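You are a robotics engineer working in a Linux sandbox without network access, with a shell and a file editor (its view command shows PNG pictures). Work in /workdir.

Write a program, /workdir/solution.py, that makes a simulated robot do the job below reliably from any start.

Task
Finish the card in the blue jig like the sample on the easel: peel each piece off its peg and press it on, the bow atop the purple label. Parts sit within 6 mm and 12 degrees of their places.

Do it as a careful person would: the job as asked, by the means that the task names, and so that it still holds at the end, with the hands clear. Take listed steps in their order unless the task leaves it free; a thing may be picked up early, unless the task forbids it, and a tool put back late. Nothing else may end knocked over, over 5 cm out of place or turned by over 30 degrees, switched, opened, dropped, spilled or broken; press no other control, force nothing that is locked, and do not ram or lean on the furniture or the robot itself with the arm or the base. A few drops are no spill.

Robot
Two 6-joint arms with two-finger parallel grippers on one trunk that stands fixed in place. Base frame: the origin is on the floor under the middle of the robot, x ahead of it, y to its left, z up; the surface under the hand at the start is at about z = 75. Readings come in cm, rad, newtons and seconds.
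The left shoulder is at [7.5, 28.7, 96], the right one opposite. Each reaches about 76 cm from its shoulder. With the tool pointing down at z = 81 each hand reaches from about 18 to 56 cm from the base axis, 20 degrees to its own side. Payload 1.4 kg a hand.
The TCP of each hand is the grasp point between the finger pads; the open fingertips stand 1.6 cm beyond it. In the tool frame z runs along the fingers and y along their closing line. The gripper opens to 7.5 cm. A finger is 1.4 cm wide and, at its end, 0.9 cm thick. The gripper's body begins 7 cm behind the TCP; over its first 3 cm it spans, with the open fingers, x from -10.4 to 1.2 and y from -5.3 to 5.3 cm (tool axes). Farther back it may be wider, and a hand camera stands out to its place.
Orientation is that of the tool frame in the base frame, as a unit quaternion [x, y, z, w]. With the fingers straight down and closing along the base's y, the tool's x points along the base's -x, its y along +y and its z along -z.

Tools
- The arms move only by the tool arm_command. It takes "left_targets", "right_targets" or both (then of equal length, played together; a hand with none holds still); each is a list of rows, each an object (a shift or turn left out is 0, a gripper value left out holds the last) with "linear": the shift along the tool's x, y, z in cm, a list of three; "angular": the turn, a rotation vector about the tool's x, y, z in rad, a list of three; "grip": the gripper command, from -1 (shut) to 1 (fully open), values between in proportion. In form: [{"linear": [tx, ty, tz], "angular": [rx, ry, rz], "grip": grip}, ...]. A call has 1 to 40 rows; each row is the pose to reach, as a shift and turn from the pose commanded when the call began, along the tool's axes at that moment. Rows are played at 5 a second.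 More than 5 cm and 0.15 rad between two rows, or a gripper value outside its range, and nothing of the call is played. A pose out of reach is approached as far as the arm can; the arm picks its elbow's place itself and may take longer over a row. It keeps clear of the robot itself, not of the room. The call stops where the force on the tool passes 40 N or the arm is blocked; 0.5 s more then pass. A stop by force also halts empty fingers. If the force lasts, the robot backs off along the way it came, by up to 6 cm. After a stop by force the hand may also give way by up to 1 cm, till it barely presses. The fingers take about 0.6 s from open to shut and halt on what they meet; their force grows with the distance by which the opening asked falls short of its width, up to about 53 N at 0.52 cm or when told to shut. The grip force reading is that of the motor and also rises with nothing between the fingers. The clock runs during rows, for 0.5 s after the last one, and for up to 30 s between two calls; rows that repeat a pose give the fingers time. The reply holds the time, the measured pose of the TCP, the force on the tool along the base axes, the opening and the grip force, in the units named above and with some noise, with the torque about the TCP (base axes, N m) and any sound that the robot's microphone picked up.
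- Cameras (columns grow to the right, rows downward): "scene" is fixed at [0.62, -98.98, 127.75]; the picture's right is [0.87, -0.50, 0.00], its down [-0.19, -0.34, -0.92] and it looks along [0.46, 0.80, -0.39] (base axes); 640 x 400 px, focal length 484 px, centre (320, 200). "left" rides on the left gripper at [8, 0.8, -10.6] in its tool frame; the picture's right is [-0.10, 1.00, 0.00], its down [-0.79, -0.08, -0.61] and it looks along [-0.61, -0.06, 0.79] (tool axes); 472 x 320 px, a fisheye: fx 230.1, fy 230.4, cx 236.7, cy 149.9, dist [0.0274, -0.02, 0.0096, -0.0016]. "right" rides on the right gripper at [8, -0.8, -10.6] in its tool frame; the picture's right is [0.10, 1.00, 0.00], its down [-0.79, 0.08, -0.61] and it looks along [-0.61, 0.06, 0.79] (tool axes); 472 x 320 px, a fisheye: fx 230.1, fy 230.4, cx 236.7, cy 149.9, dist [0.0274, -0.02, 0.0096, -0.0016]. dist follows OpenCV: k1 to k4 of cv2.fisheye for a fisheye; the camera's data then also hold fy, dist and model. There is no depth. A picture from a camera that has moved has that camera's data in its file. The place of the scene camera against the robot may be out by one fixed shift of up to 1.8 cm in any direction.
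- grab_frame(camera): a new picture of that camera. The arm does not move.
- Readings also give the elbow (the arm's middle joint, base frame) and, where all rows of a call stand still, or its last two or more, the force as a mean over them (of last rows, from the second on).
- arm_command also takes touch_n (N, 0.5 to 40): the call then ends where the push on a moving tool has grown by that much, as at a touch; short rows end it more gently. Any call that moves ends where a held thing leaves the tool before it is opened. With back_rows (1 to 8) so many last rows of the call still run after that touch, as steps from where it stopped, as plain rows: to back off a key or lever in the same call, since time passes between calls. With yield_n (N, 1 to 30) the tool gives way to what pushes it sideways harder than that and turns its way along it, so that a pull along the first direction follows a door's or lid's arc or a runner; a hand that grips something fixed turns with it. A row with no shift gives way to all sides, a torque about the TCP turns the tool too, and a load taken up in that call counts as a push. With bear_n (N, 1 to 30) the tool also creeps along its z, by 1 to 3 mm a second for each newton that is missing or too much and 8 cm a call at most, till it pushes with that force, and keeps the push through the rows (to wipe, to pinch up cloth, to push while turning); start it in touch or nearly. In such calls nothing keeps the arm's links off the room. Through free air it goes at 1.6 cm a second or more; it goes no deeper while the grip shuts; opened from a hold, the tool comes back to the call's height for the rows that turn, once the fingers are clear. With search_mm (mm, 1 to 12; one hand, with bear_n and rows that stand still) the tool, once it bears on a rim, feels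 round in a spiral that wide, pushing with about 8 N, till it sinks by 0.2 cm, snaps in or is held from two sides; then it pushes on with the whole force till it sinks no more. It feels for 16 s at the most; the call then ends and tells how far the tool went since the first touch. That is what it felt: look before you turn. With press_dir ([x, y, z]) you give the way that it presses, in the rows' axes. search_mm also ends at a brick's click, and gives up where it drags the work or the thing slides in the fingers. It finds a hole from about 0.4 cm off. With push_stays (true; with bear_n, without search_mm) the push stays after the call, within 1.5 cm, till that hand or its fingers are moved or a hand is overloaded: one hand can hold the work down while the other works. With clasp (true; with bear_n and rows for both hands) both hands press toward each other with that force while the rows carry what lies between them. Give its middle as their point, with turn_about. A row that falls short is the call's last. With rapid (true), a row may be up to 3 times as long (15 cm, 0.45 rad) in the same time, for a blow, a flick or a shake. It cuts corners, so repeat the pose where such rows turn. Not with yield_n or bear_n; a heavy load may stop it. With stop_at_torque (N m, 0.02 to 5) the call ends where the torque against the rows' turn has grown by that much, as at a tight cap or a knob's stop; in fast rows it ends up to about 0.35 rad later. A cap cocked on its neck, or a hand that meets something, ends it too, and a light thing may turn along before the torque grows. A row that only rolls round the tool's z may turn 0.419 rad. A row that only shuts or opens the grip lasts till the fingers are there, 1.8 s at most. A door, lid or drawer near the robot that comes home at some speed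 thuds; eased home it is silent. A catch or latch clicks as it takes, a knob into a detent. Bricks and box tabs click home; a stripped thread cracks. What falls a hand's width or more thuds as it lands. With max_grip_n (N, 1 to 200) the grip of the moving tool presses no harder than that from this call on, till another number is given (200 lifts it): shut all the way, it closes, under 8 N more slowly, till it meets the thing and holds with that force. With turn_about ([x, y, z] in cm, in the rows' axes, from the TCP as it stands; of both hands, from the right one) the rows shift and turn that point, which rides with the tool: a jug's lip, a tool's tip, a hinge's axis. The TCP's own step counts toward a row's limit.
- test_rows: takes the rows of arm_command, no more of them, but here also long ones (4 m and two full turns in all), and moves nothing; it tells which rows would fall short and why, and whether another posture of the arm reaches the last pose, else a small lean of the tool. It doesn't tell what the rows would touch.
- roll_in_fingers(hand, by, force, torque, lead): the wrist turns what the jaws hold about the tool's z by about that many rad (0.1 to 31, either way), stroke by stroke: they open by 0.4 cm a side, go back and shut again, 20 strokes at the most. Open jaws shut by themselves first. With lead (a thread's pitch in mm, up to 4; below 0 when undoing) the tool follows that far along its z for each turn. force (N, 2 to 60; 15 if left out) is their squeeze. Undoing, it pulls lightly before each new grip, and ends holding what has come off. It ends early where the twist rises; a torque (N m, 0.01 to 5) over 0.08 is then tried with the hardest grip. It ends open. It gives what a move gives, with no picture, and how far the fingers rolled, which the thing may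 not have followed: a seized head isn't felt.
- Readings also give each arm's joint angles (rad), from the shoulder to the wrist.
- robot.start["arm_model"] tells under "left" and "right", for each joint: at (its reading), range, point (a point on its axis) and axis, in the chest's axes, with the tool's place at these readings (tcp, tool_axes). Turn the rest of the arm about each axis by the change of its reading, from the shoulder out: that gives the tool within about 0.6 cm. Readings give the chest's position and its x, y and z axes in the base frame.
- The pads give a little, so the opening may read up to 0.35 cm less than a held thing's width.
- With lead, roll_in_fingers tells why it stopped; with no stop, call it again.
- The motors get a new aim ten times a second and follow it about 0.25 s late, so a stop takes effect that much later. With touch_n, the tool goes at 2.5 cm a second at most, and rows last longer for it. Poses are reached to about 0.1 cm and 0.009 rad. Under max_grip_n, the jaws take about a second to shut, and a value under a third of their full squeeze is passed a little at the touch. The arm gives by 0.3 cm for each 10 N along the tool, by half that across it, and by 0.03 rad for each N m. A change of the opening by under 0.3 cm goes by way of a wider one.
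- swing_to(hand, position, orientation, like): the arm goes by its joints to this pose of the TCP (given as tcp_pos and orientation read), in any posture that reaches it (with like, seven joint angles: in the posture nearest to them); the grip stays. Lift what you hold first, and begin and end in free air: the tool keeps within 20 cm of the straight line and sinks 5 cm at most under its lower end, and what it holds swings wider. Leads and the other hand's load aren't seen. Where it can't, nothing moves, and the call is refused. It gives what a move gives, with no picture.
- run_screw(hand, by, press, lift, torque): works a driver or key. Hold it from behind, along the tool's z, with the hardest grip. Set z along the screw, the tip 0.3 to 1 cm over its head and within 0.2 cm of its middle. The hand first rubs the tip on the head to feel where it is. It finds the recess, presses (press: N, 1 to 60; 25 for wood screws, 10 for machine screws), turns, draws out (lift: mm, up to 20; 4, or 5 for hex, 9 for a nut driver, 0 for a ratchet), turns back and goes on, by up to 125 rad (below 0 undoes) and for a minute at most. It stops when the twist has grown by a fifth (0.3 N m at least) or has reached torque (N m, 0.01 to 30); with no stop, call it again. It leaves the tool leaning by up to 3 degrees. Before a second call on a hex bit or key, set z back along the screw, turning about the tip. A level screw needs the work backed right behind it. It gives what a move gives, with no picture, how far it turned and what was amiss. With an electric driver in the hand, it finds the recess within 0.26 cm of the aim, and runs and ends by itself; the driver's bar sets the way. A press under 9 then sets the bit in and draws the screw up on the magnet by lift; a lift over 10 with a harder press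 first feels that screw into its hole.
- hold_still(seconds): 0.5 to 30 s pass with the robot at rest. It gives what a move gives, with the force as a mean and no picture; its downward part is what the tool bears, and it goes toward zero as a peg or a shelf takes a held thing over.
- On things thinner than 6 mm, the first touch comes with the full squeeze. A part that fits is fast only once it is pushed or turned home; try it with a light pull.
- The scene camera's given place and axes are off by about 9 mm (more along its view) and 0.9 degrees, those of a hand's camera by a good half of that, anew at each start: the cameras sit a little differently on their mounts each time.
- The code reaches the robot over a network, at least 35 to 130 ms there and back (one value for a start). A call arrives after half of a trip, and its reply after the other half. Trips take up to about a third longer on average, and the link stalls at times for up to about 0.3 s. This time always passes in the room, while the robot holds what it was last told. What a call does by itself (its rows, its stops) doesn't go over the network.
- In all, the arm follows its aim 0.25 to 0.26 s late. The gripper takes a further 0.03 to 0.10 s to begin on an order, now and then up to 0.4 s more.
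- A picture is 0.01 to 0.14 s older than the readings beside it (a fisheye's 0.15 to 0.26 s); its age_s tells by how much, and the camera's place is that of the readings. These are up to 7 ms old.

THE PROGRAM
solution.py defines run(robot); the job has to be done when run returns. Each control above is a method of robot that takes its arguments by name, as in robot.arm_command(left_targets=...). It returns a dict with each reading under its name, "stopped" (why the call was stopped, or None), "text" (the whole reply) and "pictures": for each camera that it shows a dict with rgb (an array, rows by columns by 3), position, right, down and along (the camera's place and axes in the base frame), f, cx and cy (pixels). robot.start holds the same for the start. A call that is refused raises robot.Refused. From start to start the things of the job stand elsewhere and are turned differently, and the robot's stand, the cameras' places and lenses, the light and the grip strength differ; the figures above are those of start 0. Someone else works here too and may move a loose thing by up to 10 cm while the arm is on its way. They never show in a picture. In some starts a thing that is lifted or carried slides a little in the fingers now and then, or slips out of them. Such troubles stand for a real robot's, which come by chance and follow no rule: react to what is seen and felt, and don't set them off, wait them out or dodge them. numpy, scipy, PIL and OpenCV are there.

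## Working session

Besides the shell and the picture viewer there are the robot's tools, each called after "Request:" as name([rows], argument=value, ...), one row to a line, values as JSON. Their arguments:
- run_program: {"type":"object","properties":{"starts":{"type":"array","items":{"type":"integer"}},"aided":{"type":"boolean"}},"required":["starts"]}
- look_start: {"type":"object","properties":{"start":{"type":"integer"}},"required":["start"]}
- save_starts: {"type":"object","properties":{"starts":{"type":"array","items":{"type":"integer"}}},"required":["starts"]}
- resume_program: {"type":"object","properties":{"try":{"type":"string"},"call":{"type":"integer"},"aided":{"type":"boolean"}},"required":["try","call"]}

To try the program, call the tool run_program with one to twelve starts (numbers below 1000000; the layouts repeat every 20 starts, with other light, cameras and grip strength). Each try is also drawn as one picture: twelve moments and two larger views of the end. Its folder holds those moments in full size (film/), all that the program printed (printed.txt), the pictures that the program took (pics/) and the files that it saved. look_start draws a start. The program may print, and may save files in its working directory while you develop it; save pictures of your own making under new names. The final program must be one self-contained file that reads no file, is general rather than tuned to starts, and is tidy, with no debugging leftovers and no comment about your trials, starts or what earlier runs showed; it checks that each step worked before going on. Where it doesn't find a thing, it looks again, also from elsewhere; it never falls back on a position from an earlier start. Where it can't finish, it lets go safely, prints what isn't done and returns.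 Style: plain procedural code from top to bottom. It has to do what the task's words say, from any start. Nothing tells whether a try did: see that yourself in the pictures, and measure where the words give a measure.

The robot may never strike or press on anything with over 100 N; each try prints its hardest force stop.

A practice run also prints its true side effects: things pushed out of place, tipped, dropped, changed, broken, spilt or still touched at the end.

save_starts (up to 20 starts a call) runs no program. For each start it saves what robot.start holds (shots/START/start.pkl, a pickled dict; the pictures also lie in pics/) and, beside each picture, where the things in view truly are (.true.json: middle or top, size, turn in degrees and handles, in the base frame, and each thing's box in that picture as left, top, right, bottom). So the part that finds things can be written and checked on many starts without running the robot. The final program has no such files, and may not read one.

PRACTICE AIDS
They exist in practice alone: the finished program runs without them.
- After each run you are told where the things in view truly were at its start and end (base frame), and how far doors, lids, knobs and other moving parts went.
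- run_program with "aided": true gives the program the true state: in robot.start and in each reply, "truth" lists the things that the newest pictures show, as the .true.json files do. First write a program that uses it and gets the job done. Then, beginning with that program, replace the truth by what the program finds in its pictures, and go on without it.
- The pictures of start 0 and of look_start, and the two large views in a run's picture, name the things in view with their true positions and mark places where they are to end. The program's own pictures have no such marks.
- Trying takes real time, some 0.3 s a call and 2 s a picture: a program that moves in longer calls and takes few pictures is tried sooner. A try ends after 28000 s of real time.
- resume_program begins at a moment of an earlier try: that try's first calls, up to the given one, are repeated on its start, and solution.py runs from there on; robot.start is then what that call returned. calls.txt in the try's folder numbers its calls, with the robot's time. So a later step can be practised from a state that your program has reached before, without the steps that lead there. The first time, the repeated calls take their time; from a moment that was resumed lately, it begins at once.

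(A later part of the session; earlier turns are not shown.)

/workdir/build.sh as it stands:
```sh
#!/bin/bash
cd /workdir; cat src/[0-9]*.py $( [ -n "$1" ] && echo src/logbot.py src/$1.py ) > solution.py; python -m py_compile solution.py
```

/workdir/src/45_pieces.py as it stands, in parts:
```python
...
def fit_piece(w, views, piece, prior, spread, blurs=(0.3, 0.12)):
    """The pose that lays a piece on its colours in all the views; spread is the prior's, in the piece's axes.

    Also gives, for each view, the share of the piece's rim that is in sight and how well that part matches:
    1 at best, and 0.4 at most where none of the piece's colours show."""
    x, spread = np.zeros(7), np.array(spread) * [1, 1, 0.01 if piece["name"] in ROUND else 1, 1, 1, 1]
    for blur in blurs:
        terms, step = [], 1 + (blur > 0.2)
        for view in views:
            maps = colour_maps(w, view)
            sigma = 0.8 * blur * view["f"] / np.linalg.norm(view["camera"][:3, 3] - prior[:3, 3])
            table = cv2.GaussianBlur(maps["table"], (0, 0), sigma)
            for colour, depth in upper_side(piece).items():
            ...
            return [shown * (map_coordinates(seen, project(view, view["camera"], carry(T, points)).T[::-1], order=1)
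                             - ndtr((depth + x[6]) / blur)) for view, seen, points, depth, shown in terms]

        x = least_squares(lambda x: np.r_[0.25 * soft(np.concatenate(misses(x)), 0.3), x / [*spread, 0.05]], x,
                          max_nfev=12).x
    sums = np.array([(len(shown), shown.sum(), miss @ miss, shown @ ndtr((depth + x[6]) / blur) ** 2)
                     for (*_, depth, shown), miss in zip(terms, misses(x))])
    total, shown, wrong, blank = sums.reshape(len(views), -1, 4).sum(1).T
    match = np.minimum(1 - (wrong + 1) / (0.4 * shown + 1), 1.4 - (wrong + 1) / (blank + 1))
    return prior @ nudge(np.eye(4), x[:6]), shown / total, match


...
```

```bash
cd /workdir; cat src/60_find.py; cat src/80_act.py
```

```text
# ---------------------------------------------------------------- finding the pieces

def upright(views, piece, T):
    """The pose turned so that the piece's lettering reads right."""
    if piece["name"] not in LETTERING:
        return T
    poses = T @ flat(0, 0, 0, np.radians(np.arange(0, 360, 2 if piece["name"] in ROUND else 180)))
    return poses[sum(lettering_match(view, piece, poses) for view in views).argmax()]


def bedded(w, views, piece, T):
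    """The pose, raised out of what is under the piece, and laid flat if the piece lies on level ground."""
    rings = along_rim(piece["outline"], 0.3) * np.linspace(0, 1.15, 9)[:, None, None]
    firm = obstacles(w, piece, loose=False)
    for _ in range(2):
        underside = carry(T, rings[:7] - piece["face"] * UP)
        sunk = np.percentile(height_at(firm, underside) - underside[..., 2], 93)
        if 0.05 < sunk < 0.9:
            T = fit_piece(w, views, piece, raised(T, sunk + 0.05), (0.05, 0.05, 0.3, 0.6, 0.6, 0.01))[0]
    around = height_at(obstacles(w, piece), carry(T, rings))
    under = around[:7][around[:7] <= max(T[2, 3] + 1.0, around[:7].min())]
    level, borne = under.max() + piece["face"], np.mean(under > under.max() - 0.05)
    height, tilt = T[2, 3] - level, np.arccos(min(T[2, 2], 1))
    alone = np.ptp(around) < 0.05 and abs(height) < 0.8
    doubt, most = (0.45, 0.4) if piece["name"] == "bow" else (0.35 if borne > 0.9 else 0.12, 0.16)
    if alone or height > 1.0 or (borne > 0.5 and -0.3 < height < most and tilt < doubt):
        sight = T[:3, 3] - views[0]["camera"][:3, 3] if len(views) == 1 else UP
        return fit_piece(w, views, piece, flat(*T[:3, 3] - height * sight / sight[2], heading(T)), LEVEL)[0]
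    return T


def tails_up(w, views, bow):
    """Whether the bow lies on its face. Its outline is then the same, but its tails are above its loops.

    Off the card it gets the benefit of the doubt, as it is looked at again on the card."""
    tails = {"ribbon": np.where(bow["grid"][..., 1] < -0.4, upper_side(bow)["ribbon"], -9)}
    T = fit_piece(w, views, dict(bow, sides=(tails, tails)), bow["pose"], (1e-4, 1e-4, 0.05, 0.5, 0.5, 1.0))[0]
    return bool(T[2, 3] > bow["pose"][2, 3] + (0.04 if on_card(bow) else 0.15))


def recognise(w, views, piece, areas, avoid=()):
    """The pose of a piece from all the views that show it within the areas (middle, reach), and those views."""
    pumpkin, least = w["pieces"]["pumpkin"]["pose"], 0.87 if "pale" in upper_side(piece) else 0.8
    if piece["name"] == "banner" and pumpkin is not None:
        avoid = [*avoid, *carry(pumpkin, np.array([[0, -1.5, 0]]))]
    spots = [(*spot(w, view, piece, *area, avoid), view) for view in views for area in areas]
    fits = [(*fit_piece(w, [view], piece, T, LOOSE[:5] + (0.3,)), view)
            for score, T, view in sorted(spots, key=lambda found: -found[0])[:3] if score > 0.3]
    for T, shown, match, view in sorted(fits, key=lambda fit: -fit[2][0]):
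        if shown[0] > 0.5 and match[0] > least and not any(in_line(view, T[:3, 3], point, 1.3) for point in avoid):
            T, shown, match = fit_piece(w, views, piece, T, LOOSE)
            good = [v for v, s, m in zip(views, shown, match) if s > 0.5 and m > least]
            if good and len(good) < len(views):
                T = fit_piece(w, good, piece, T, LOOSE)[0]
            if good:
                return upright(good, piece, bedded(w, good, piece, T)), good
    return None, []


def find_missing(w, views):
    """Look through the views for the pieces whose places are not known, on the table and on the pegs."""
    areas = [((20, 6, 0.7), (32, 19)), ((22, 0, PEG_TOP + 0.4), (9, 6))]
    for piece in reversed(w["pieces"].values()):
        if piece["pose"] is None:
            piece["pose"] = recognise(w, views, piece, areas, piece["refuted"])[0]
    redraw(w)
    return all(piece["pose"] is not None for piece in w["pieces"].values())


def search(w):
    """Look where the missing pieces were last seen, and then all over; in the end look for their backs as well."""
    views, missing = [], [piece for piece in w["pieces"].values() if piece["pose"] is None]
    for x, y in [piece["last"] for piece in missing if piece["last"]] + SURVEY:
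        view = look_at(w, np.array([x, y, 0.0]), 24, w["searched"].setdefault((x, y), []))
        if view:
            w["searched"][x, y].append({"camera": view["camera"]})
            views.append(view)
            if find_missing(w, views[-2:]):
                return True
    for piece in missing:
        piece["face_down"] ^= piece["pose"] is None and piece["name"] != "bow"
    if any(find_missing(w, views[i:i + 2]) for i in range(len(views))):
        return True
    for piece in missing:
        piece["face_down"] &= piece["pose"] is not None
        piece["refuted"].clear()
    return False


def lose(piece):
    piece.update(last=tuple(piece["pose"][:2, 3].round()), pose=None, pressed=False)


def keep_track(w, views, but):
    """Forget the places of pieces that the views show to be gone, and look for them in the same views."""
    for piece in w["pieces"].values():
        if piece is not but and piece["pose"] is not None and not piece["pressed"]:
            T, shown, match = fit_piece(w, views, piece, piece["pose"], LOOSE)
            if (match[shown > 0.5] > 0.8).sum() > 1:
                piece["pose"] = bedded(w, views, piece, T)
            elif (shown > 0.8).any() and not (match > 0.7).any():
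                lose(piece)
    find_missing(w, views)


def measure(w, piece):
    """Measure a piece from two sides. False if it is not where it was thought to be."""
    point, views, found = piece["pose"][:3, 3], [], None
    for _ in range(4):
        view = look_at(w, point, 17.5, views)
        if view is None:
            break
        views.append(view)
        found, good = recognise(w, views, piece, [(point, (3, 3))])
        if len(good) > 1 or (not good and len(views) > 1):
            break
        point = point if found is None else found[:3, 3]
    if views:
        lose(piece)
        piece["pose"] = found
        if piece["name"] == "bow" and len(good) > 1 and found[2, 2] > 0.9999:
            piece["face_down"] = tails_up(w, good, piece)
        piece["refuted"] = [] if found is not None else [*piece["refuted"], point]
        keep_track(w, views[-2:], piece)
    return found is not None


# ---------------------------------------------------------------- taking, laying and pressing

def lift(w, hand, height, step=0.6):
    return glide(w, hand, above(w, hand, tips(w, hand), height), step)


def back_off(w, hand):
    """Rise clear of the work and open the hand."""
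    w["load"].pop(hand, None)
    lift(w, hand, 3.2)
    set_gap(w, hand, FULL_GAP)


def touch_down(w, hand, goal, beyond=0.0):
    """Sink to a pose, or that far beyond it, until the tool bears on something. Gives its height above the pose."""
    for attempt in range(6):
        stopped = glide(w, hand, raised(goal, -0.1 - min(beyond, 0.15 * attempt)), 0.2)
        height, push = tips(w, hand)[2, 3] - goal[2, 3], bearing(w, hand)
        if stopped or height < 0.02 - beyond or push > (3.5 if height < 0.15 else 8):
            break
    return height


def ease_off(w, hand):
    """Take the arm's weight off whatever the tool bears on."""
    for _ in range(3):
        if bearing(w, hand) > 2.5:
            lift(w, hand, 0.03 * bearing(w, hand))


def hover_over(w, hand, piece, grasp):
    """Come down over a piece in stages, aiming anew at each. Gives the grasp's pose, or None if the piece is gone."""
    goal = grasp["pose"]
    if not travel(w, hand, above(w, hand, goal, 3.2)):
        return None
    set_gap(w, hand, grasp["opening"])
    for height in (1.5, 0.8):
        view = look(w, hand)
        T, shown, match = fit_piece(w, [view], piece, piece["pose"], LEVEL)
        if match[0] > 0.75 and shown[0] > 0.5 and np.linalg.norm(T[:3, 3] - piece["pose"][:3, 3]) < 0.6:
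            goal, piece["pose"] = T @ inv(piece["pose"]) @ goal, T
        elif in_sight(w, view["camera"][:3, 3], piece["pose"][:3, 3], 1.0):
            return None
        glide(w, hand, above(w, hand, goal, height), 0.6)
    return goal if settle(w, hand, above(w, hand, goal, 0.7)) else None


def load_points(piece, held):
    return carry(held, piece["outline"] * [[[1]], [[0.5]]] - piece["face"] * UP).reshape(-1, 3)


def in_hand(w, hand, piece, held):
    """The held piece in the tool's axes, as the hand's camera sees it; None if it is gone.

    A bow that is held across its knot or a loop lies square to the pads."""
    view = look(w, hand)
    if not holds(w, hand):
        return None
    squared = piece["name"] == "bow" and gap(w, hand) < KNOT
    if squared:
        pivot = inv(held)[:3, 3] * [1, 1, 0]
        held = held @ flat(*pivot, np.arctan(-held[1, 0] / held[1, 1])) @ flat(*-pivot)
    spread = (0.03, 0.03, 0.003 if squared else 0.3, 0.6, 0.6, 0.03)
    T, _, match = fit_piece(w, [view], piece, view["tips"] @ held, spread, (0.5, 0.25, 0.12))
    if piece["name"] == "label":
        T = upright([view], piece, T)
    if match[0] > 0.7:
        held = inv(view["tips"]) @ T
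    w["load"][hand] = load_points(piece, held)
    return held


def card_rim_seen(w, view):
    """How many points of the card's rim the view shows where they belong."""
    rim = w["edges"][(w["edges"][:, 6:9] == COLOURS["card"]).all(1)]
    return locate_camera(dict(w, edges=rim), view, view["camera"], (1e-3, 0.02), (4, 3))[1]


def peel(w, hand, piece):
    """Twist a gripped piece off the card. False, with the card back in the jig, if the card keeps coming along."""
    seated, start = card_rim_seen(w, look(w, hand)), tips(w, hand)
    for twist in (0.12, 0.25):
        for angle in (twist, -twist, 0.0):
            glide(w, hand, piece["pose"] @ flat(0, 0, 0, angle) @ inv(piece["pose"]) @ start)
        lift(w, hand, 1.0, 0.4)
        if card_rim_seen(w, look(w, hand)) >= 0.65 * seated:
            return True
        settle(w, hand, raised(start, 0.35))
        touch_down(w, hand, start)
        ease_off(w, hand)
    return False


def pick(w, piece, grasp):
    """Grip a piece and lift it. Gives its pose in the tool's axes, or None."""
    hand = grasp["hand"]
    take_turn(w, hand)
    goal = hover_over(w, hand, piece, grasp)
    if goal is not None and touch_down(w, hand, goal, 0.5 * grasp["grounded"]) < 0.3:
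        ease_off(w, hand)
        least = grasp["width"] * (0.5 if piece["name"] == "bow" else 0.8)
        gripped = not set_gap(w, hand, 0, GRIP_N) and least < gap(w, hand) < grasp["width"] + 0.5
        start = tips(w, hand)
        if gripped and (not on_card(piece) or peel(w, hand, piece)):
            held = inv(start) @ piece["pose"]
            w["load"][hand] = load_points(piece, held)
            glide(w, hand, above(w, hand, start, 2.2), 0.4)
            held = in_hand(w, hand, piece, held)
            if held is not None:
                return held
        elif gap(w, hand) > 0.6:
            set_gap(w, hand, grasp["opening"])
    piece["failed"].append((hand, grasp["pose"]))
    piece["setbacks"] += 1
    back_off(w, hand)
    return None


def bring(w, hand, piece, held, way):
    """Carry the piece to a place, aiming anew on the way down. Gives its pose in the tool's axes, or None."""
    place = raised(way["place"], way["fall"])
    if not travel(w, hand, above(w, hand, place @ inv(held), 2.0)):
        return None
    for height in (1.0, 0.55):
        held = in_hand(w, hand, piece, held)
        if held is None:
            return None
        glide(w, hand, above(w, hand, place @ inv(held), height), 0.5)
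    if not settle(w, hand, above(w, hand, place @ inv(held), 0.5)):
        return None
    touch_down(w, hand, raised(place @ inv(held), 0.12))
    ease_off(w, hand)
    return held


def put_down(w, hand, piece, held, way):
    """Set the piece down at a place and let go. False if it could not be brought there."""
    held = bring(w, hand, piece, held, way)
    if held is None:
        return False
    set_gap(w, hand, gap(w, hand) + 0.8)
    piece["pose"] = raised(tips(w, hand) @ held, -way["fall"])
    piece["waits"] += [way["place"]] * (not way["final"])
    return True


def sweep(w, hand, piece, held, way):
    """Make the piece's stroke along the slab, edging away from the slab where there is room, and rise again."""
    held = bring(w, hand, piece, held, way)
    for share in (0.35, 0.7, 1.0, 0.8) if held is not None else ():
        poses = flat(share * piece["stroke"], share * np.linspace(0.7, 0, 8), way["fall"]) @ way["place"] @ inv(held)
        blocked = rise(w["fixed"], poses, [gap(w, hand)])
        if blocked.min() > 0.3 or glide(w, hand, above(w, hand, poses[blocked.argmin()], 0.0), 0.15):
            break
    lift(w, hand, 3.2)


def move_piece(w, piece, ready):
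    """Take a piece to its goal if it is ready for it and in reach, or else to a waiting place.

    A bow that lies aslant shifts as it is gripped, so it is first laid flat."""
    ready = ready and (piece["name"] != "bow" or piece["pose"][2, 2] > 0.99)
    grasp = choose_grasp(w, piece, ready)
    if grasp is None or (grasp["cost"] > AWKWARD and not piece["hemmed"]):
        piece["hemmed"] = True
        piece["setbacks"] += 2
        return
    held, hand = pick(w, piece, grasp), grasp["hand"]
    if held is None:
        return
    origin = piece["pose"]
    piece.update(pose=None, hemmed=False, failed=[])
    redraw(w)
    heights = widened(obstacles(w), 0.15)
    option = (hand, held[None], np.array([gap(w, hand) + 0.1]), np.zeros(1))
    ways = [best_delivery(w, piece, [option], heights, ready), {"place": origin, "fall": 0.0, "final": False}]
    if piece["stroke"] and ways[0] and ways[0]["final"]:
        sweep(w, hand, piece, held, ways.pop(0))
    for way in filter(None, ways):
        if not holds(w, hand) or put_down(w, hand, piece, held, way):
            break
        piece["failed"].append((hand, grasp["pose"]))
    if piece["pose"] is None and holds(w, hand):
        touch_down(w, hand, raised(tips(w, hand), 0.3 - headroom(w, tips(w, hand), hand)))
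        set_gap(w, hand, gap(w, hand) + 0.8)
    if piece["pose"] is None:
        T = tips(w, hand) @ held
        piece["pose"] = flat(T[0, 3], T[1, 3], height_at(heights, T[:3, 3]) + piece["face"], heading(T))
    back_off(w, hand)
    redraw(w)


def send(w, piece, aims, stroke=0.0):
    """Take a piece to the handiest of other poses than its goal."""
    usual = piece["aims"]
    piece.update(aims=aims, stroke=stroke)
    move_piece(w, piece, True)
    piece.update(aims=usual, stroke=0.0)


def tip_off_peg(w, bow):
    """Set the bow on the brink of a peg, so that it tips off and lands on its other side."""
    peg, yaw = combinations(np.arange(len(PEGS)), np.radians(np.arange(0, 360, 20)))
    aims = flat(*np.array(PEGS)[peg].T, PEG_TOP + bow["face"], yaw) @ flat(0, BRINK, 0)
    landing = lattice(np.linspace(-2.2, 2.2, 9), np.linspace(0.6, 4, 7)).reshape(-1, 3)
    free = np.ptp(height_at(obstacles(w, bow), carry(aims, landing)), axis=1) < 0.05
    send(w, bow, aims[free] if free.any() else aims)


def turn_over(w, piece):
    """Draw the hanging end of a piece across a peg, so that it swings over between the pads, and lay it down beyond."""
    grasp = choose_turning(w, piece)
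    if grasp is None:
        move_piece(w, piece, False)
    elif pick(w, piece, grasp) is not None:
        hand, stroke = grasp["hand"], grasp["stroke"]
        lose(piece)
        redraw(w)
        if travel(w, hand, raised(stroke[0], 1.5)):
            look(w, hand)
            if settle(w, hand, stroke[0]):
                follow(w, hand, stroke[1:], 0.25)
        set_gap(w, hand, gap(w, hand) + 0.8)
        piece.update(last=tuple(tips(w, hand)[:2, 3].round()), face_down=False, failed=[])
        back_off(w, hand)


def misplacement(piece):
    """How far a piece is from its goal: cm and degrees."""
    miss = difference(piece["pose"], piece["goal"])
    return np.linalg.norm(miss[3:]), np.degrees(np.linalg.norm(miss[:2 if piece["name"] == "moon" else 3]))


def press(w, piece):
    """Press a piece on with the shut fingertips. True if they bore on it."""
    yaw, lean = combinations(np.radians(np.arange(0, 360, 15)), LEANS[1:-1])
    R, top = pointing_down(yaw, lean), piece["pose"][:3, 3] + (piece["thick"] - piece["face"]) * UP
    poses = pose(R, top - 0.6 * np.clip(lean / 0.2, -1, 1)[:, None] * R[:, :, 0])
    costs = {hand: 6 * np.abs(lean) + 20 * rise(widened(w["fixed"], 0.15), poses, [0.1]) + effort(w, hand, poses)
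             + retrial(piece, hand, poses) + 2 * (hand not in w["at_work"]) for hand in HANDS}
    hand = min(HANDS, key=lambda hand: costs[hand].min())
    goal, bore = poses[costs[hand].argmin()], False
    if costs[hand].min() > 20:
        return False
    take_turn(w, hand)
    if travel(w, hand, above(w, hand, goal, 2.5)):
        look(w, hand)
        set_gap(w, hand, 0.1, 10)
        glide(w, hand, above(w, hand, goal, 1.0), 0.6)
        if settle(w, hand, above(w, hand, goal, 0.6)) and touch_down(w, hand, goal, 0.5) < 0.35:
            stopped = command(w, hand, [{}] * 20, bear_n=PRESS_N, press_dir=(tips(w, hand)[:3, :3].T @ -UP).tolist())
            bore = not stopped and bearing(w, hand) > 8 and is_at(w, hand, goal, 0.8, 0.2)
        back_off(w, hand)
    piece["failed"] += [(hand, goal)] * (not bore)
    return bore


def lies_on(upper, lower):
    """Whether one piece overlaps another and is the higher of the two there."""
    shared = overlap(lower, lower["pose"], 0.0, upper)
    if shared is None:
        return False
    tops = [T[2, 3] - (shared.mean(0) - T[:2, 3]) @ T[:2, 2] / T[2, 2] for T in (upper["pose"], lower["pose"])]
    return tops[0] > tops[1] + 0.15


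def under_slab(w, piece):
    return (w["station"] @ piece["pose"])[0, 3] < SLAB_FRONT + 3


def stranded(w, piece):
    """Whether a piece lies so far under the slab that the fingers cannot get at it."""
    return under_slab(w, piece) and (len(piece["failed"]) > 4 or choose_grasp(w, piece, False) is None)


def has_base(w, piece):
    """Whether the pieces that go under this one are pressed on."""
    return all(w["pieces"][name]["pressed"] for name in piece["base"])


def next_piece(w):
    """The piece to work on, and whether its goal is ready for it. The rake waits while it may be needed."""
    loose = [p for p in w["pieces"].values() if not p["pressed"] and p["pose"] is not None and p["tries"] < TRIES]
    due = [p for p in loose if has_base(w, p)]
    if not due:
        return None, False
    piece = min(due, key=lambda p: p["setbacks"] // 2)
    for step in range(len(loose)):
        others = [p for p in loose if p is not piece]
        beside = [p for p in others if overlap(piece, piece["pose"], 3.0, p) is not None and not p["hemmed"]]
        first = []
        if misplacement(piece)[0] > 0.5:
            first += [p for p in others if overlap(piece, piece["goal"], 1.2, p) is not None]
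        if piece["name"] == RAKE:
            first += [p for p in others if under_slab(w, p) and (p["hemmed"] or stranded(w, p))]
        blocking = [p for p in others if lies_on(p, piece)] + first * (step == 0) + beside * piece["hemmed"]
        if not blocking:
            break
        piece = blocking[0]
    return piece, any(p is piece for p in due) and not first


def rake_out(w, piece, rake):
    """Draw a piece out from under the slab with the long side of another, which meets its far end first."""
    rim = carry(piece["pose"], piece["outline"])
    side = 1 if rim[rim[:, 0].argmin(), 1] < rim[rim[:, 0].argmax(), 1] else -1
    y = piece["pose"][1, 3] + SLAB_FRONT + 1.9 - (w["station"] @ piece["pose"])[0, 3]
    start = flat(side * ((side * rim[:, 0]).min() - 1.6), y, 0.95, -np.pi / 2) @ pose(turn([0, RAKE_DIP, 0]), [0, 0, 0])
    piece.update(hemmed=True, failed=[])
    if measure(w, rake):
        shift, yaw = combinations([0.0, 0.2, 0.4, 0.6], [0.0, np.pi])
        send(w, rake, start @ flat(shift, 0, 0, yaw), side * RAKE_STROKE)


def lay_pieces(w):
    """Bring the pieces to their places and press them on, as long as there is one to work on."""
    vain_searches, rake = 0, w["pieces"][RAKE]
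    while True:
        if any(piece["pose"] is None for piece in w["pieces"].values()) and vain_searches < 2:
            vain_searches += not search(w)
        piece, ready = next_piece(w)
        if piece is None:
            return
        piece["tries"] += 1
        if measure(w, piece):
            distance, angle = misplacement(piece)
            if piece is not rake and rake["pose"] is not None and not rake["pressed"] and stranded(w, piece):
                rake_out(w, piece, rake)
            elif piece["face_down"]:
                (tip_off_peg if piece["name"] == "bow" else turn_over)(w, piece)
            elif ready and distance < 0.44 and angle < 9.5:
                piece["pressed"] = press(w, piece)
            else:
                move_piece(w, piece, ready)


def check_card(w):
    """Look the pressed pieces over again; those out of place are to be done anew. True if all are in place."""
    views = []
    for _ in range(2):
        views += filter(None, [look_at(w, np.array([0, 0.5, 1.2]), 21, views)])
    for piece in w["pieces"].values():
        if piece["pressed"] and views:
            T, _, match = fit_piece(w, views, piece, piece["pose"], LEVEL)
            piece["pose"] = upright(views, piece, T)
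            distance, angle = misplacement(piece)
            piece["pressed"] = distance < 0.53 and angle < 11 and has_base(w, piece)
            if match.max() < 0.6:
                lose(piece)
    return all(piece["pressed"] for piece in w["pieces"].values())


def finish_card(w):
    """Lay the pieces, and go once more over those that the fingers have since worked beside."""
    for _ in range(4):
        lay_pieces(w)
        if check_card(w):
            for name in ("bat", "banner", "pumpkin"):
                press(w, w["pieces"][name])
            if check_card(w):
                return


def run(robot):
    w = new_world(robot)
    if find_station(w):
        draw_maps(w)
        find_easel(w)
        finish_card(w)
        for hand in sorted(w["at_work"]):
            park(w, hand)
    left = [name for name, piece in w["pieces"].items() if not piece["pressed"]]
    print("Not done: " + ", ".join(left) if left else "All six pieces are pressed on in their places.")
```

```bash
cd /workdir; cat /tmp/fp.py; echo ------; cat /tmp/stress.py; echo -----; cat /tmp/hard.py; echo ----; cat /tmp/near.py
```

```text
__name__,me='x',__name__
exec(open('/tmp/stress.py').read())
__name__=me
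def job2(a):
    r,k=a; w=world(r); L=open(f'runs/{r}/log.txt').read().split('\n'); out=[]
    i=next(i for i,l in enumerate(L) if l.startswith('SEARCH')); j=next(j for j,l in enumerate(L) if l.startswith('  found'))
    tr=lambda ls:{m[1]:tuple(map(float,m.groups()[1:])) for l in ls for m in [re.match(r'(?:  found|CHECK) (\w+) .*true\((\S+) (\S+) (\S+) y(\S+) t(\S+)\)',l)] if m}
    ns=[int(re.search(r'#(\d+)',l)[1]) for l in L[i:j] if 'look #' in l][:2]
    sets=[(ns,tr(L[j:j+6]),False)]
    sets.append(([v['n'] for v in w['views'][-2:]],tr([l for l in L if l.startswith('CHECK')][-6:]),True))
    for ns,T,end in sets:
        w['pieces']['moon']['pressed']=end
        for n in ns:
            v=spoil(w,view(w,n),k)
            for name,(x,y,z,yaw,t) in T.items():
                p=w['pieces'][name]; P=flat(x,y,z+(0.2 if name!='bow' else -0.12),np.radians(yaw))
                F,s,m=fit_piece(w,[v],p,P,LOOSE[:5]+(0.3,))
                if s[0]>0.85 and not(end and name in('moon','label')): out.append((name+'*'*end,'T',spot(w,v,p,np.array([x,y,0.7 if z<2 else z]),(2,2),[])[0],m[0],r,n))
                av=[P[:3,3]]+([carry(flat(*T['pumpkin'][:3],np.radians(T['pumpkin'][3])),np.array([[0,-1.5,0]]))[0]] if name=='banner' and 'pumpkin' in T else [])
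                sc,G=spot(w,v,p,(20,6,0.7),(32,19),av)
                if sc>0.15:
                    F,s,m=fit_piece(w,[v],p,G,LOOSE[:5]+(0.3,))
                    if s[0]>0.5 and not any(in_line(v,F[:3,3],q,1.3) for q in av): out.append((name+'*'*end,'F',sc,m[0],r,n,show(F)))
    return out
if __name__=='__main__':
    R=[f.split('/')[1] for f in sorted(glob.glob('runs/%s/views.pkl'%sys.argv[1])) if '060_' not in f]
    O=sum(mp.Pool(2).map(job2,[(r,k) for r in R for k in sys.argv[2].split(',')],1),[]); pickle.dump(O,open('/tmp/fp.pkl','wb'))
    for n in sorted({o[0] for o in O}):
        t=np.array([o[2:4] for o in O if o[0]==n and o[1]=='T']).reshape(-1,2); f=sorted([o for o in O if o[0]==n and o[1]=='F'],key=lambda o:-o[3])
        print(n,len(t),'spot',np.sort(t[:,0])[:5],'match',np.sort(t[:,1])[:5],'| false',len(f),[('%.2f/%.2f'%o[2:4],o[4][:3]+o[4][9:],o[5]) for o in f[:3]])
------
import sys,os
os.environ['OMP_NUM_THREADS']=os.environ['OPENBLAS_NUM_THREADS']='1'
exec(open('/tmp/wd.py').read())
import re,collections,multiprocessing as mp
cv2.setNumThreads(1)
PERT={'none':([1,1,1],0),'warm':([1.22,0.95,0.85],0),'cold':([0.85,1,1.18],0),'green':([0.88,1.08,0.92],0),'mag':([1.1,0.9,1.1],0),'blur':([1,1,1],0.9),'dark':([.68,.68,.68],0.5),'bright':([1.3,1.3,1.3],0.5)}
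def events(pat):
    E=[]
    for f in sorted(glob.glob('runs/%s/views.pkl'%pat)):
        r=f.split('/')[1]; last={}
        for l in open(f.replace('views.pkl','log.txt')):
            m=re.match(r'MEASURE (\w+) try \d+ (\w+) .*true\((\S+) (\S+) (\S+) y(\S+) t(\S+)\).*#(\d+)',l)
            if m and float(m[7])<15 and (m[2]=='True' or r[:3]=='064' and m[1]=='bat'): E.append((r,m[1],*map(float,m.groups()[2:7]),int(m[8])))
    return E
def spoil(w,v,key):
    g,s=PERT[key]; v={k:x for k,x in v.items() if k!='maps'}
    im=v['rgb'].astype(np.float32)
    if s: im=cv2.GaussianBlur(im,(0,0),s)
    if key!='none':
        cast=np.median(im[v['free']<0.5].reshape(-1,3)[::7],0); cast=cast/cast.mean()
        g=np.array(g)/(cast/[1.02,1,.98] if s==0 else 1)
        im=np.where(im.min(2,keepdims=True)>250,255*np.minimum(1.05*g,1),im*g)
    v['image']=im.clip(0,255).astype(np.float32)
    if 'colour_cast' in globals(): v['gain']=colour_cast(v)
    v['gain']=picture_gain(v,nudge(v['camera'],np.array([0.005,0,0,0.1,0.1,0])))
    v['agree2']=locate_camera(w,v,nudge(v['camera'],np.array([0.005,0,0,0.1,0.1,0])),(0.012,0.2),(12,7,4,3))[1]
    return v
def job(a):
    r,E,keys=a; w=world(r); out=[]
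    for _,n,x,y,z,yaw,t,c in E:
        vs=[view(w,v['n']) for v in w['views'] if v['n']<=c][-2:]
        w['pieces']={k:dict(p,pose=None,pressed=False) for k,p in w['pieces'].items()}; p=w['pieces'][n]
        for b in p['base']:
            if abs(x)<3 and z>1.2: w['pieces'][b].update(pose=w['pieces'][b]['goal'],pressed=True)
        T=flat(x,y,z+(0.2 if n!='bow' else -0.12),np.radians(yaw))
        for k in keys:
            p['pose']=T@flat(0.2,0.1,0,0.05)
            ws=[spoil(w,v,k) for v in vs]
            F,good=recognise(w,ws,p,[(p['pose'][:3,3],(3,3))])
            sc=[spot(w,v,p,T[:3,3],(1,1),[])[0] for v in ws]; m=fit_piece(w,ws,p,T if F is None else F,LOOSE)[2]
            e=(9,999) if F is None else (np.hypot(F[0,3]-x,F[1,3]-y),0 if n=='moon' else abs((np.degrees(heading(F))-yaw+180)%360-180))
            out.append((n+('*' if abs(x)<5.4 and abs(y)<7 else ''),k,len(good),*e,max(sc),max(m),min(v['agree2']/max(v['agree'],1) for v in ws),r,c))
        for v in vs: v.pop('image',None)
    return out
if __name__=='__main__':
    E=events(sys.argv[1]); step=int(sys.argv[2]); keys=sys.argv[3].split(',') if sys.argv[3]!='all' else list(PERT)
    if len(sys.argv)>4: E=[e for e in E if e[1] in sys.argv[4]]
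    E=E[::step]; R=collections.defaultdict(list)
    for e in E: R[e[0]].append(e)
    O=sum(mp.Pool(2).map(job,[(r,v,keys) for r,v in R.items()],1),[]); pickle.dump(O,open('/tmp/stress.pkl','wb'))
    print(len(E),'events; cells: lost/one-view, p10 spot, p10 match, max err')
    print(' '*12+''.join('%-22s'%k for k in keys))
    for n in sorted({o[0] for o in O}):
        line=''
        for k in keys:
            a=np.array([o[2:8] for o in O if o[0]==n and o[1]==k]); ok=a[:,0]>0
            line+='%-22s'%('%d/%d %.2f %.2f %.2f%s'%((~ok).sum(),(a[:,0]==1).sum(),np.percentile(a[:,3],10),np.percentile(a[:,4],10),a[ok,1].max() if ok.any() else 0,'!' if (a[ok,2]>8).any() else ''))
        print('%-8s%3d '%(n,len(a))+line)
    print('agree p5    '+''.join('%-22.2f'%np.percentile([o[7] for o in O if o[1]==k],5) for k in keys))
-----
__name__,me='x',__name__
exec(open('/tmp/stress.py').read())
__name__=me
def job3(r):
    w=world(r); out=[]
    for l in open(f'runs/{r}/log.txt'):
        m=re.match(r'MEASURE (\w+) try \d+ True \((\S+) (\S+) (\S+) y(\S+) t(\S+)\) true\((\S+) (\S+) (\S+) y(\S+) t(\S+)\).*#(\d+)',l)
        if not m or float(m[11])>90: continue
        x,y,z,yaw,t,X,Y=map(float,m.groups()[1:8]); p=w['pieces'][m[1]]
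        if np.hypot(x-X,y-Y)>0.6: continue
        hard=t>3 or y<-9
        if not hard and m[1] not in('bat','bow'): continue
        w['pieces']['moon']['pressed']=z>1.5 and abs(x)<2
        vs=[spoil(w,view(w,v['n']),'none') for v in [v for v in w['views'] if v['n']<=int(m[12])][-2:]]
        T=fit_piece(w,vs,p,flat(x,y,z,np.radians(yaw)),LOOSE)[0]; F,s,mm=fit_piece(w,vs,p,T,LOOSE)
        out.append((m[1]+'!'*hard,max(spot(w,v,p,T[:3,3],(1,1),[])[0] for v in vs),mm.max(),mm.min(),r,int(m[12]),t))
        for v in w['views']: v.pop('image',None)
    return out
if __name__=='__main__':
    R=[f.split('/')[1] for f in sorted(glob.glob('runs/%s/views.pkl'%sys.argv[1])) if '060_' not in f]
    O=sum(mp.Pool(2).map(job3,R,1),[])
    for n in sorted({o[0] for o in O}):
        a=np.array([o[1:4] for o in O if o[0]==n]); print(n,len(a),'spot',np.sort(a[:,0])[:6],'best',np.sort(a[:,1])[:6],'worst',np.sort(a[:,2])[:6],np.median(a,0))
----
__name__,me='x',__name__
exec(open('/tmp/stress.py').read())
__name__=me
import inspect
src=open('/workdir/src/45_pieces.py').read(); src=src[src.index('def fit_piece'):src.index('def lettering_match')]
exec(re.sub(r'    match = np.minimum.*','    match = np.r_[1 - (wrong + 1) / (0.4 * shown + 1), 1 - (wrong + 1) / (blank + 1)]',src))
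def job4(r):
    w=world(r); out=[]; L=open(f'runs/{r}/log.txt').read().split('\n')
    for i,l in enumerate(L[:-2]):
        m=re.match(r'   fit (\w+) \((\S+) (\S+) (\S+) y(\S+) t(\S+)\) \[(\S+)\] \[(\S+)\]',l)
        if not m or 'look #' not in L[i-1]: continue
        x,y,z,yaw,t,s,mm=map(float,m.groups()[1:]); n=int(re.search(r'#(\d+)',L[i-1])[1])
        kind='held' if L[i+1].startswith('  held') else 'hover'
        if s<0.5 or mm<0.7 or t>3 or n%2: continue
        w['pieces']['moon']['pressed']=m[1] in('label','bow')
        v=spoil(w,view(w,n),'none'); T,s2,m2=fit_piece(w,[v],w['pieces'][m[1]],flat(x,y,z,np.radians(yaw)),(0.03,0.03,0.03,.1,.1,.03),(0.12,))
        out.append((m[1]+' '+kind,*m2,mm,r,n))
        for v in w['views']: v.pop('image',None)
    return out
if __name__=='__main__':
    R=[f.split('/')[1] for f in sorted(glob.glob('runs/%s/views.pkl'%sys.argv[1])) if '060_' not in f]
    O=sum(mp.Pool(2).map(job4,R,1),[])
    for n in sorted({o[0] for o in O}):
        a=np.array([o[1:4] for o in O if o[0]==n]); print(n,len(a),'old',np.sort(a[:,0])[:5],'blank',np.sort(a[:,1])[:5],np.median(a,0),[o[4:] for o in O if o[0]==n and o[2]<0.55][:3])
```

```bash
cd /workdir; sed -i 's|1.4 - (wrong + 1) / (blank + 1))|1.2 - (wrong + 1) / (blank + 1))|; s|1 at best, and 0.4 at most where|1 at best, and 0.2 at most where|' src/45_pieces.py; grep -n "0.2 at most\|1.2 - (wrong" src/45_pieces.py; ./build.sh; time python /tmp/fp.py '06[124]*' none,dark; time python /tmp/stress.py '06[124]*' 3 none,blur
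```

```text
195:    1 at best, and 0.2 at most where none of the piece's colours show."""
220:    match = np.minimum(1 - (wrong + 1) / (0.4 * shown + 1), 1.2 - (wrong + 1) / (blank + 1))
banner 34 spot [0.58 0.58 0.59 0.6  0.63] match [0.87 0.87 0.87 0.88 0.88] | false 10 [('0.50/0.83', '061126', 23), ('0.48/0.82', '064206', 23), ('0.48/0.82', '064206', 23)]
banner* 26 spot [0.25 0.42 0.91 0.91 0.92] match [0.74 0.92 0.97 0.97 0.97] | false 34 [('0.30/0.78', '064208', 641), ('0.50/0.73', '061116', 675), ('0.44/0.73', '062116', 627)]
bat 32 spot [0.39 0.45 0.45 0.46 0.47] match [0.91 0.91 0.92 0.92 0.92] | false 43 [('0.30/0.80', '064208', 25), ('0.32/0.79', '064208', 25), ('0.18/0.77', '062116', 22)]
bat* 48 spot [0.41 0.42 0.43 0.44 0.45] match [0.91 0.92 0.92 0.92 0.93] | false 47 [('0.29/0.83', '064206', 623), ('0.30/0.77', '061116', 678), ('0.30/0.77', '061116', 678)]
bow 20 spot [0.55 0.58 0.64 0.7  0.75] match [0.91 0.91 0.91 0.91 0.91] | false 31 [('0.39/0.88', '061116', 26), ('0.36/0.88', '062116', 26), ('0.36/0.88', '061116', 26)]
bow* 48 spot [0.65 0.65 0.66 0.66 0.67] match [0.91 0.91 0.92 0.92 0.93] | false 46 [('0.29/0.86', '064216', 585), ('0.33/0.85', '061111', 510), ('0.34/0.85', '061111', 510)]
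label 26 spot [0.55 0.55 0.56 0.58 0.59] match [0.84 0.85 0.85 0.85 0.86] | false 16 [('0.22/0.76', '061116', 22), ('0.22/0.75', '062116', 22), ('0.22/0.74', '061116', 22)]
label* 0 spot [] match [] | false 31 [('0.45/0.83', '064206', 620), ('0.49/0.83', '064206', 620), ('0.51/0.78', '061126', 422)]
moon 24 spot [0.75 0.77 0.77 0.78 0.79] match [0.96 0.96 0.97 0.97 0.97] | false 0 []
moon* 0 spot [] match [] | false 10 [('0.15/0.16', '062197', 486), ('0.16/0.15', '062197', 486), ('0.15/0.13', '061197', 525)]
pumpkin 32 spot [0.53 0.53 0.55 0.56 0.57] match [0.9  0.91 0.91 0.91 0.92] | false 46 [('0.29/0.74', '061111', 26), ('0.29/0.74', '061111', 26), ('0.29/0.64', '061109', 26)]
pumpkin* 22 spot [0.84 0.85 0.85 0.85 0.85] match [0.93 0.94 0.95 0.95 0.95] | false 46 [('0.31/0.76', '061197', 525), ('0.31/0.71', '061119', 533), ('0.31/0.71', '061119', 533)]
64 events; cells: lost/one-view, p10 spot, p10 match, max err
            none                  blur                  
banner    4 0/0 0.92 0.98 0.12    0/0 0.92 0.98 0.11    
banner*   3 0/0 0.94 0.98 0.10    0/0 0.98 0.98 0.10    
bat       4 0/0 0.74 0.95 0.04    0/0 0.72 0.95 0.05    
bat*      8 0/0 0.50 0.94 0.11    0/0 0.46 0.94 0.11    
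bow      12 0/0 0.67 0.91 0.18    0/1 0.66 0.90 0.18    
bow*      4 0/0 0.75 0.94 0.16    0/0 0.74 0.94 0.17    
label     5 0/0 0.74 0.96 0.11    0/0 0.70 0.96 0.12    
label*    2 0/0 0.71 0.96 0.12    0/0 0.67 0.96 0.12    
moon      3 0/0 0.87 0.99 0.03    0/0 0.87 0.99 0.04    
moon*     7 0/0 0.80 0.97 0.15    0/0 0.80 0.97 0.16    
pumpkin   7 0/0 0.87 0.95 0.06    0/0 0.87 0.95 0.06    
pumpkin*  5 0/0 0.88 0.95 0.06    0/0 0.87 0.95 0.06    
agree p5    0.99                  0.97                  
real	2m57.146s
user	5m35.732s
sys	0m4.768s

real	2m47.625s
user	5m14.867s
sys	0m7.435s
```

```bash
cd /workdir; sed -i 's|\[:3\] if score > 0.3\]|[:3] if score > 0.33]|' src/60_find.py; grep -n "score > 0.33" src/60_find.py; awk 'length>120{print FILENAME": "FNR}' src/[0-9]*.py; ./build.sh dev; cat /tmp/s.sh
```

```text
50:            for score, T, view in sorted(spots, key=lambda found: -found[0])[:3] if score > 0.33]
#!/bin/bash
# short summary of runs
for d in "$@"; do echo "== $d"; grep -E '^(GRASP|PICK|PUT|PRESS|PEEL|SEARCH|CRASH|END|MEASURE.*False)' $d/log.txt | awk '
/^GRASP/{ if($5=="None") printf "[%s nograsp] ",$2; else printf "[%s %s c%s f%s l%s] ",$2,substr($5,1,1),$7,$9,$15; next}
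/^PICK/{ if($3!="ok") printf "PICKFAIL%s ",$4; next}
/^PUT/{ if($3!="ok") printf "PUTFAIL%s ",$NF; next}
/^PRESS/{ printf "%s ",($3=="True"?"P":"PRESSFAIL" $4); next}
/^MEASURE/{ printf "lost(%s)%s ",$2,$NF; next}
{ printf "%s ",$0 }'; echo; done
```

Request:
run_program(starts=[206,208], aided=true)

```text
start 206: the program ran to its end; ended at 956 s after 455 calls; force stops 0; side effects: none; picture: runs/068_start206/film.png
truly, at the start (base frame, cm): moon sticker middle [45.1, -6.4, 75.2], turned 82.0 degrees; round label sticker middle [43.4, -25.0, 75.2], turned 114.0 degrees; pumpkin sticker middle [27.9, -28.1, 75.6], turned -13.0 degrees; bat sticker middle [21.6, -1.7, 75.7], turned -152.0 degrees; banner sticker middle [35.7, -5.9, 75.8], turned -171.0 degrees; ribbon bow middle [30.8, -15.9, 76.0], turned -66.0 degrees; bare black card middle [31.5, 6.0, 75.7], turned -90.0 degrees; glue stick cap middle [50.0, 4.5, 82.8], turned 90.0 degrees; sample easel middle [28.6, 25.0, 82.5], turned -93.0 degrees; punch lever middle [57.8, -13.5, 80.4], turned to -0.0 degrees (shut 0.0, open 17.0); glue stick middle [50.0, 4.5, 79.0], turned 90.0 degrees; circle punch middle [58.0, -13.5, 77.3], turned 90.0 degrees; tablet middle [61.5, -42.4, 75.8], turned 90.0 degrees; burnisher middle [68.0, -27.1, 75.2], turned 90.0 degrees; purple card strip middle [62.0, -4.5, 75.0], turned 93.0 degrees; button dish middle [70.5, -16.0, 76.2], turned 90.0 degrees
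truly, at the end (base frame, cm): moon sticker middle [34.7, 5.8, 76.0], turned -16.0 degrees; round label sticker middle [34.3, 5.5, 76.4], turned -90.0 degrees; pumpkin sticker middle [28.2, 8.6, 76.0], turned -89.0 degrees; bat sticker middle [29.7, 3.9, 76.0], turned -90.0 degrees; banner sticker middle [26.6, 3.9, 76.0], turned -89.0 degrees; ribbon bow middle [35.0, 5.7, 77.0], turned -92.0 degrees; sample easel middle [28.6, 25.0, 82.5], turned -93.0 degrees; tablet power key middle [58.0, -28.7, 75.8], slid to -0.0 (shut 0.0, open 0.2); tablet middle [61.5, -42.4, 75.8], turned 90.0 degrees; bare black card middle [31.5, 6.0, 75.7], turned -90.0 degrees; punch lever middle [57.8, -13.5, 80.4], turned to -0.0 degrees (shut 0.0, open 17.0); circle punch middle [58.0, -13.5, 77.3], turned 90.0 degrees; glue stick cap middle [50.0, 4.5, 82.8], turned 90.0 degrees; glue stick middle [50.0, 4.5, 79.0], turned 90.0 degrees; burnisher middle [68.0, -27.1, 75.2], turned 90.0 degrees
truly, parts that move: punch lever turns from 0 (shut) to 17 (open) degrees: -0 at the start, -0 to -0 on the way, -0 at the end; press crank turns from 0 (shut) to 1440 (open) degrees: 0 at the start, 0 to 0 on the way, 0 at the end; tablet power key slides from 0 (shut) to 2 (open) mm: -0 at the start, -0 to -0 on the way, -0 at the end; steel roller turns from -10 (shut) to 1100 (open) degrees: 0 at the start, 0 to 0 on the way, 0 at the end
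All six pieces are pressed on in their places.

start 208: the program ran to its end; ended at 1149 s after 537 calls; force stops 0; side effects: none; picture: runs/068_start208/film.png
truly, at the start (base frame, cm): moon sticker middle [44.1, -12.1, 75.7], turned 85.0 degrees; round label sticker middle [37.8, -0.7, 75.6], turned -111.0 degrees; pumpkin sticker middle [56.8, -11.7, 75.5], turned -89.0 degrees; bat sticker middle [48.9, 12.6, 75.9], turned -129.0 degrees; banner sticker middle [59.3, 3.4, 75.2], turned 63.0 degrees; ribbon bow middle [48.1, 6.2, 76.0], turned -36.0 degrees; bare black card middle [46.5, 21.0, 75.7], turned -90.0 degrees; sample easel middle [45.8, 40.1, 82.5], turned -92.0 degrees; glue stick cap middle [65.0, 19.5, 82.8], turned 90.0 degrees; glue stick middle [65.0, 19.5, 79.0], turned 90.0 degrees; punch lever middle [72.8, 1.5, 80.4], turned to -0.0 degrees (shut 0.0, open 17.0); circle punch middle [73.0, 1.5, 77.3], turned 90.0 degrees
truly, at the end (base frame, cm): moon sticker middle [49.6, 21.1, 76.0], turned 128.0 degrees; round label sticker middle [49.4, 20.2, 76.4], turned -89.0 degrees; pumpkin sticker middle [43.3, 23.7, 76.0], turned -89.0 degrees; bat sticker middle [44.6, 19.1, 76.0], turned -86.0 degrees; banner sticker middle [41.6, 19.0, 76.0], turned -89.0 degrees; ribbon bow middle [50.3, 20.4, 77.0], turned -90.0 degrees; sample easel middle [45.8, 40.1, 82.5], turned -92.0 degrees; bare black card middle [46.4, 21.1, 75.7], turned -90.0 degrees; glue stick cap middle [65.0, 19.5, 82.8], turned 90.0 degrees; glue stick middle [65.0, 19.5, 79.0], turned 90.0 degrees
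truly, parts that move: punch lever turns from 0 (shut) to 17 (open) degrees: -0 at the start, -0 to -0 on the way, -0 at the end; press crank turns from 0 (shut) to 1440 (open) degrees: 0 at the start, 0 to 0 on the way, 0 at the end; tablet power key slides from 0 (shut) to 2 (open) mm: -0 at the start, -0 to -0 on the way, -0 at the end; steel roller turns from -10 (shut) to 1100 (open) degrees: 0 at the start, 0 to 0 on the way, 0 at the end
All six pieces are pressed on in their places.
```

```bash
cd /workdir; ls runs/068_start206 runs/063_start200; /tmp/s.sh runs/068_*; ./build.sh; cp solution.py final_069.py; rm -rf src_bak_069; cp -r src src_bak_069; wc -l solution.py; grep -c logbot solution.py
```

```text
runs/063_start200:
calls.txt
film
film.png
pics
printed.txt
solution.py

runs/068_start206:
calls.txt
film
film.png
log.txt
pics
printed.txt
solution.py
views.pkl
== runs/068_start206
SEARCH ['bat', 'banner', 'pumpkin', 'moon', 'label', 'bow'] [bat r c6.3 f0 l0] [bat r c0.6 f1 l0] P SEARCH ['label'] [banner l c1.0 f1 l0] SEARCH ['pumpkin'] P SEARCH ['label'] [pumpkin r c4.0 f1 l0] P [moon r c0.8 f1 l0] P [label r c0.8 f1 l0] PUTFAIL#301 [label r c0.6 f1 l0] P [bow r c1.2 f1 l9] P P P P END calls 455 t 955.8 real 765 
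== runs/068_start208
SEARCH ['bat', 'banner', 'pumpkin', 'moon', 'label', 'bow'] [bat l c3.7 f1 l-9] P SEARCH ['moon'] [banner l c11.2 f0 l27] [banner l c0.9 f1 l0] P SEARCH ['pumpkin'] [pumpkin r c11.9 f0 l11] [pumpkin l c2.1 f1 l0] P SEARCH ['moon'] [moon l c5.0 f1 l19] P SEARCH ['label'] [label l c2.3 f1 l9] P [bow l c8.3 f0 l9] [bow l c0.4 f1 l0] PUTFAIL#434 [bow l c0.8 f1 l0] P P P P END calls 537 t 1149.2 real 919 
1712 solution.py
0
```

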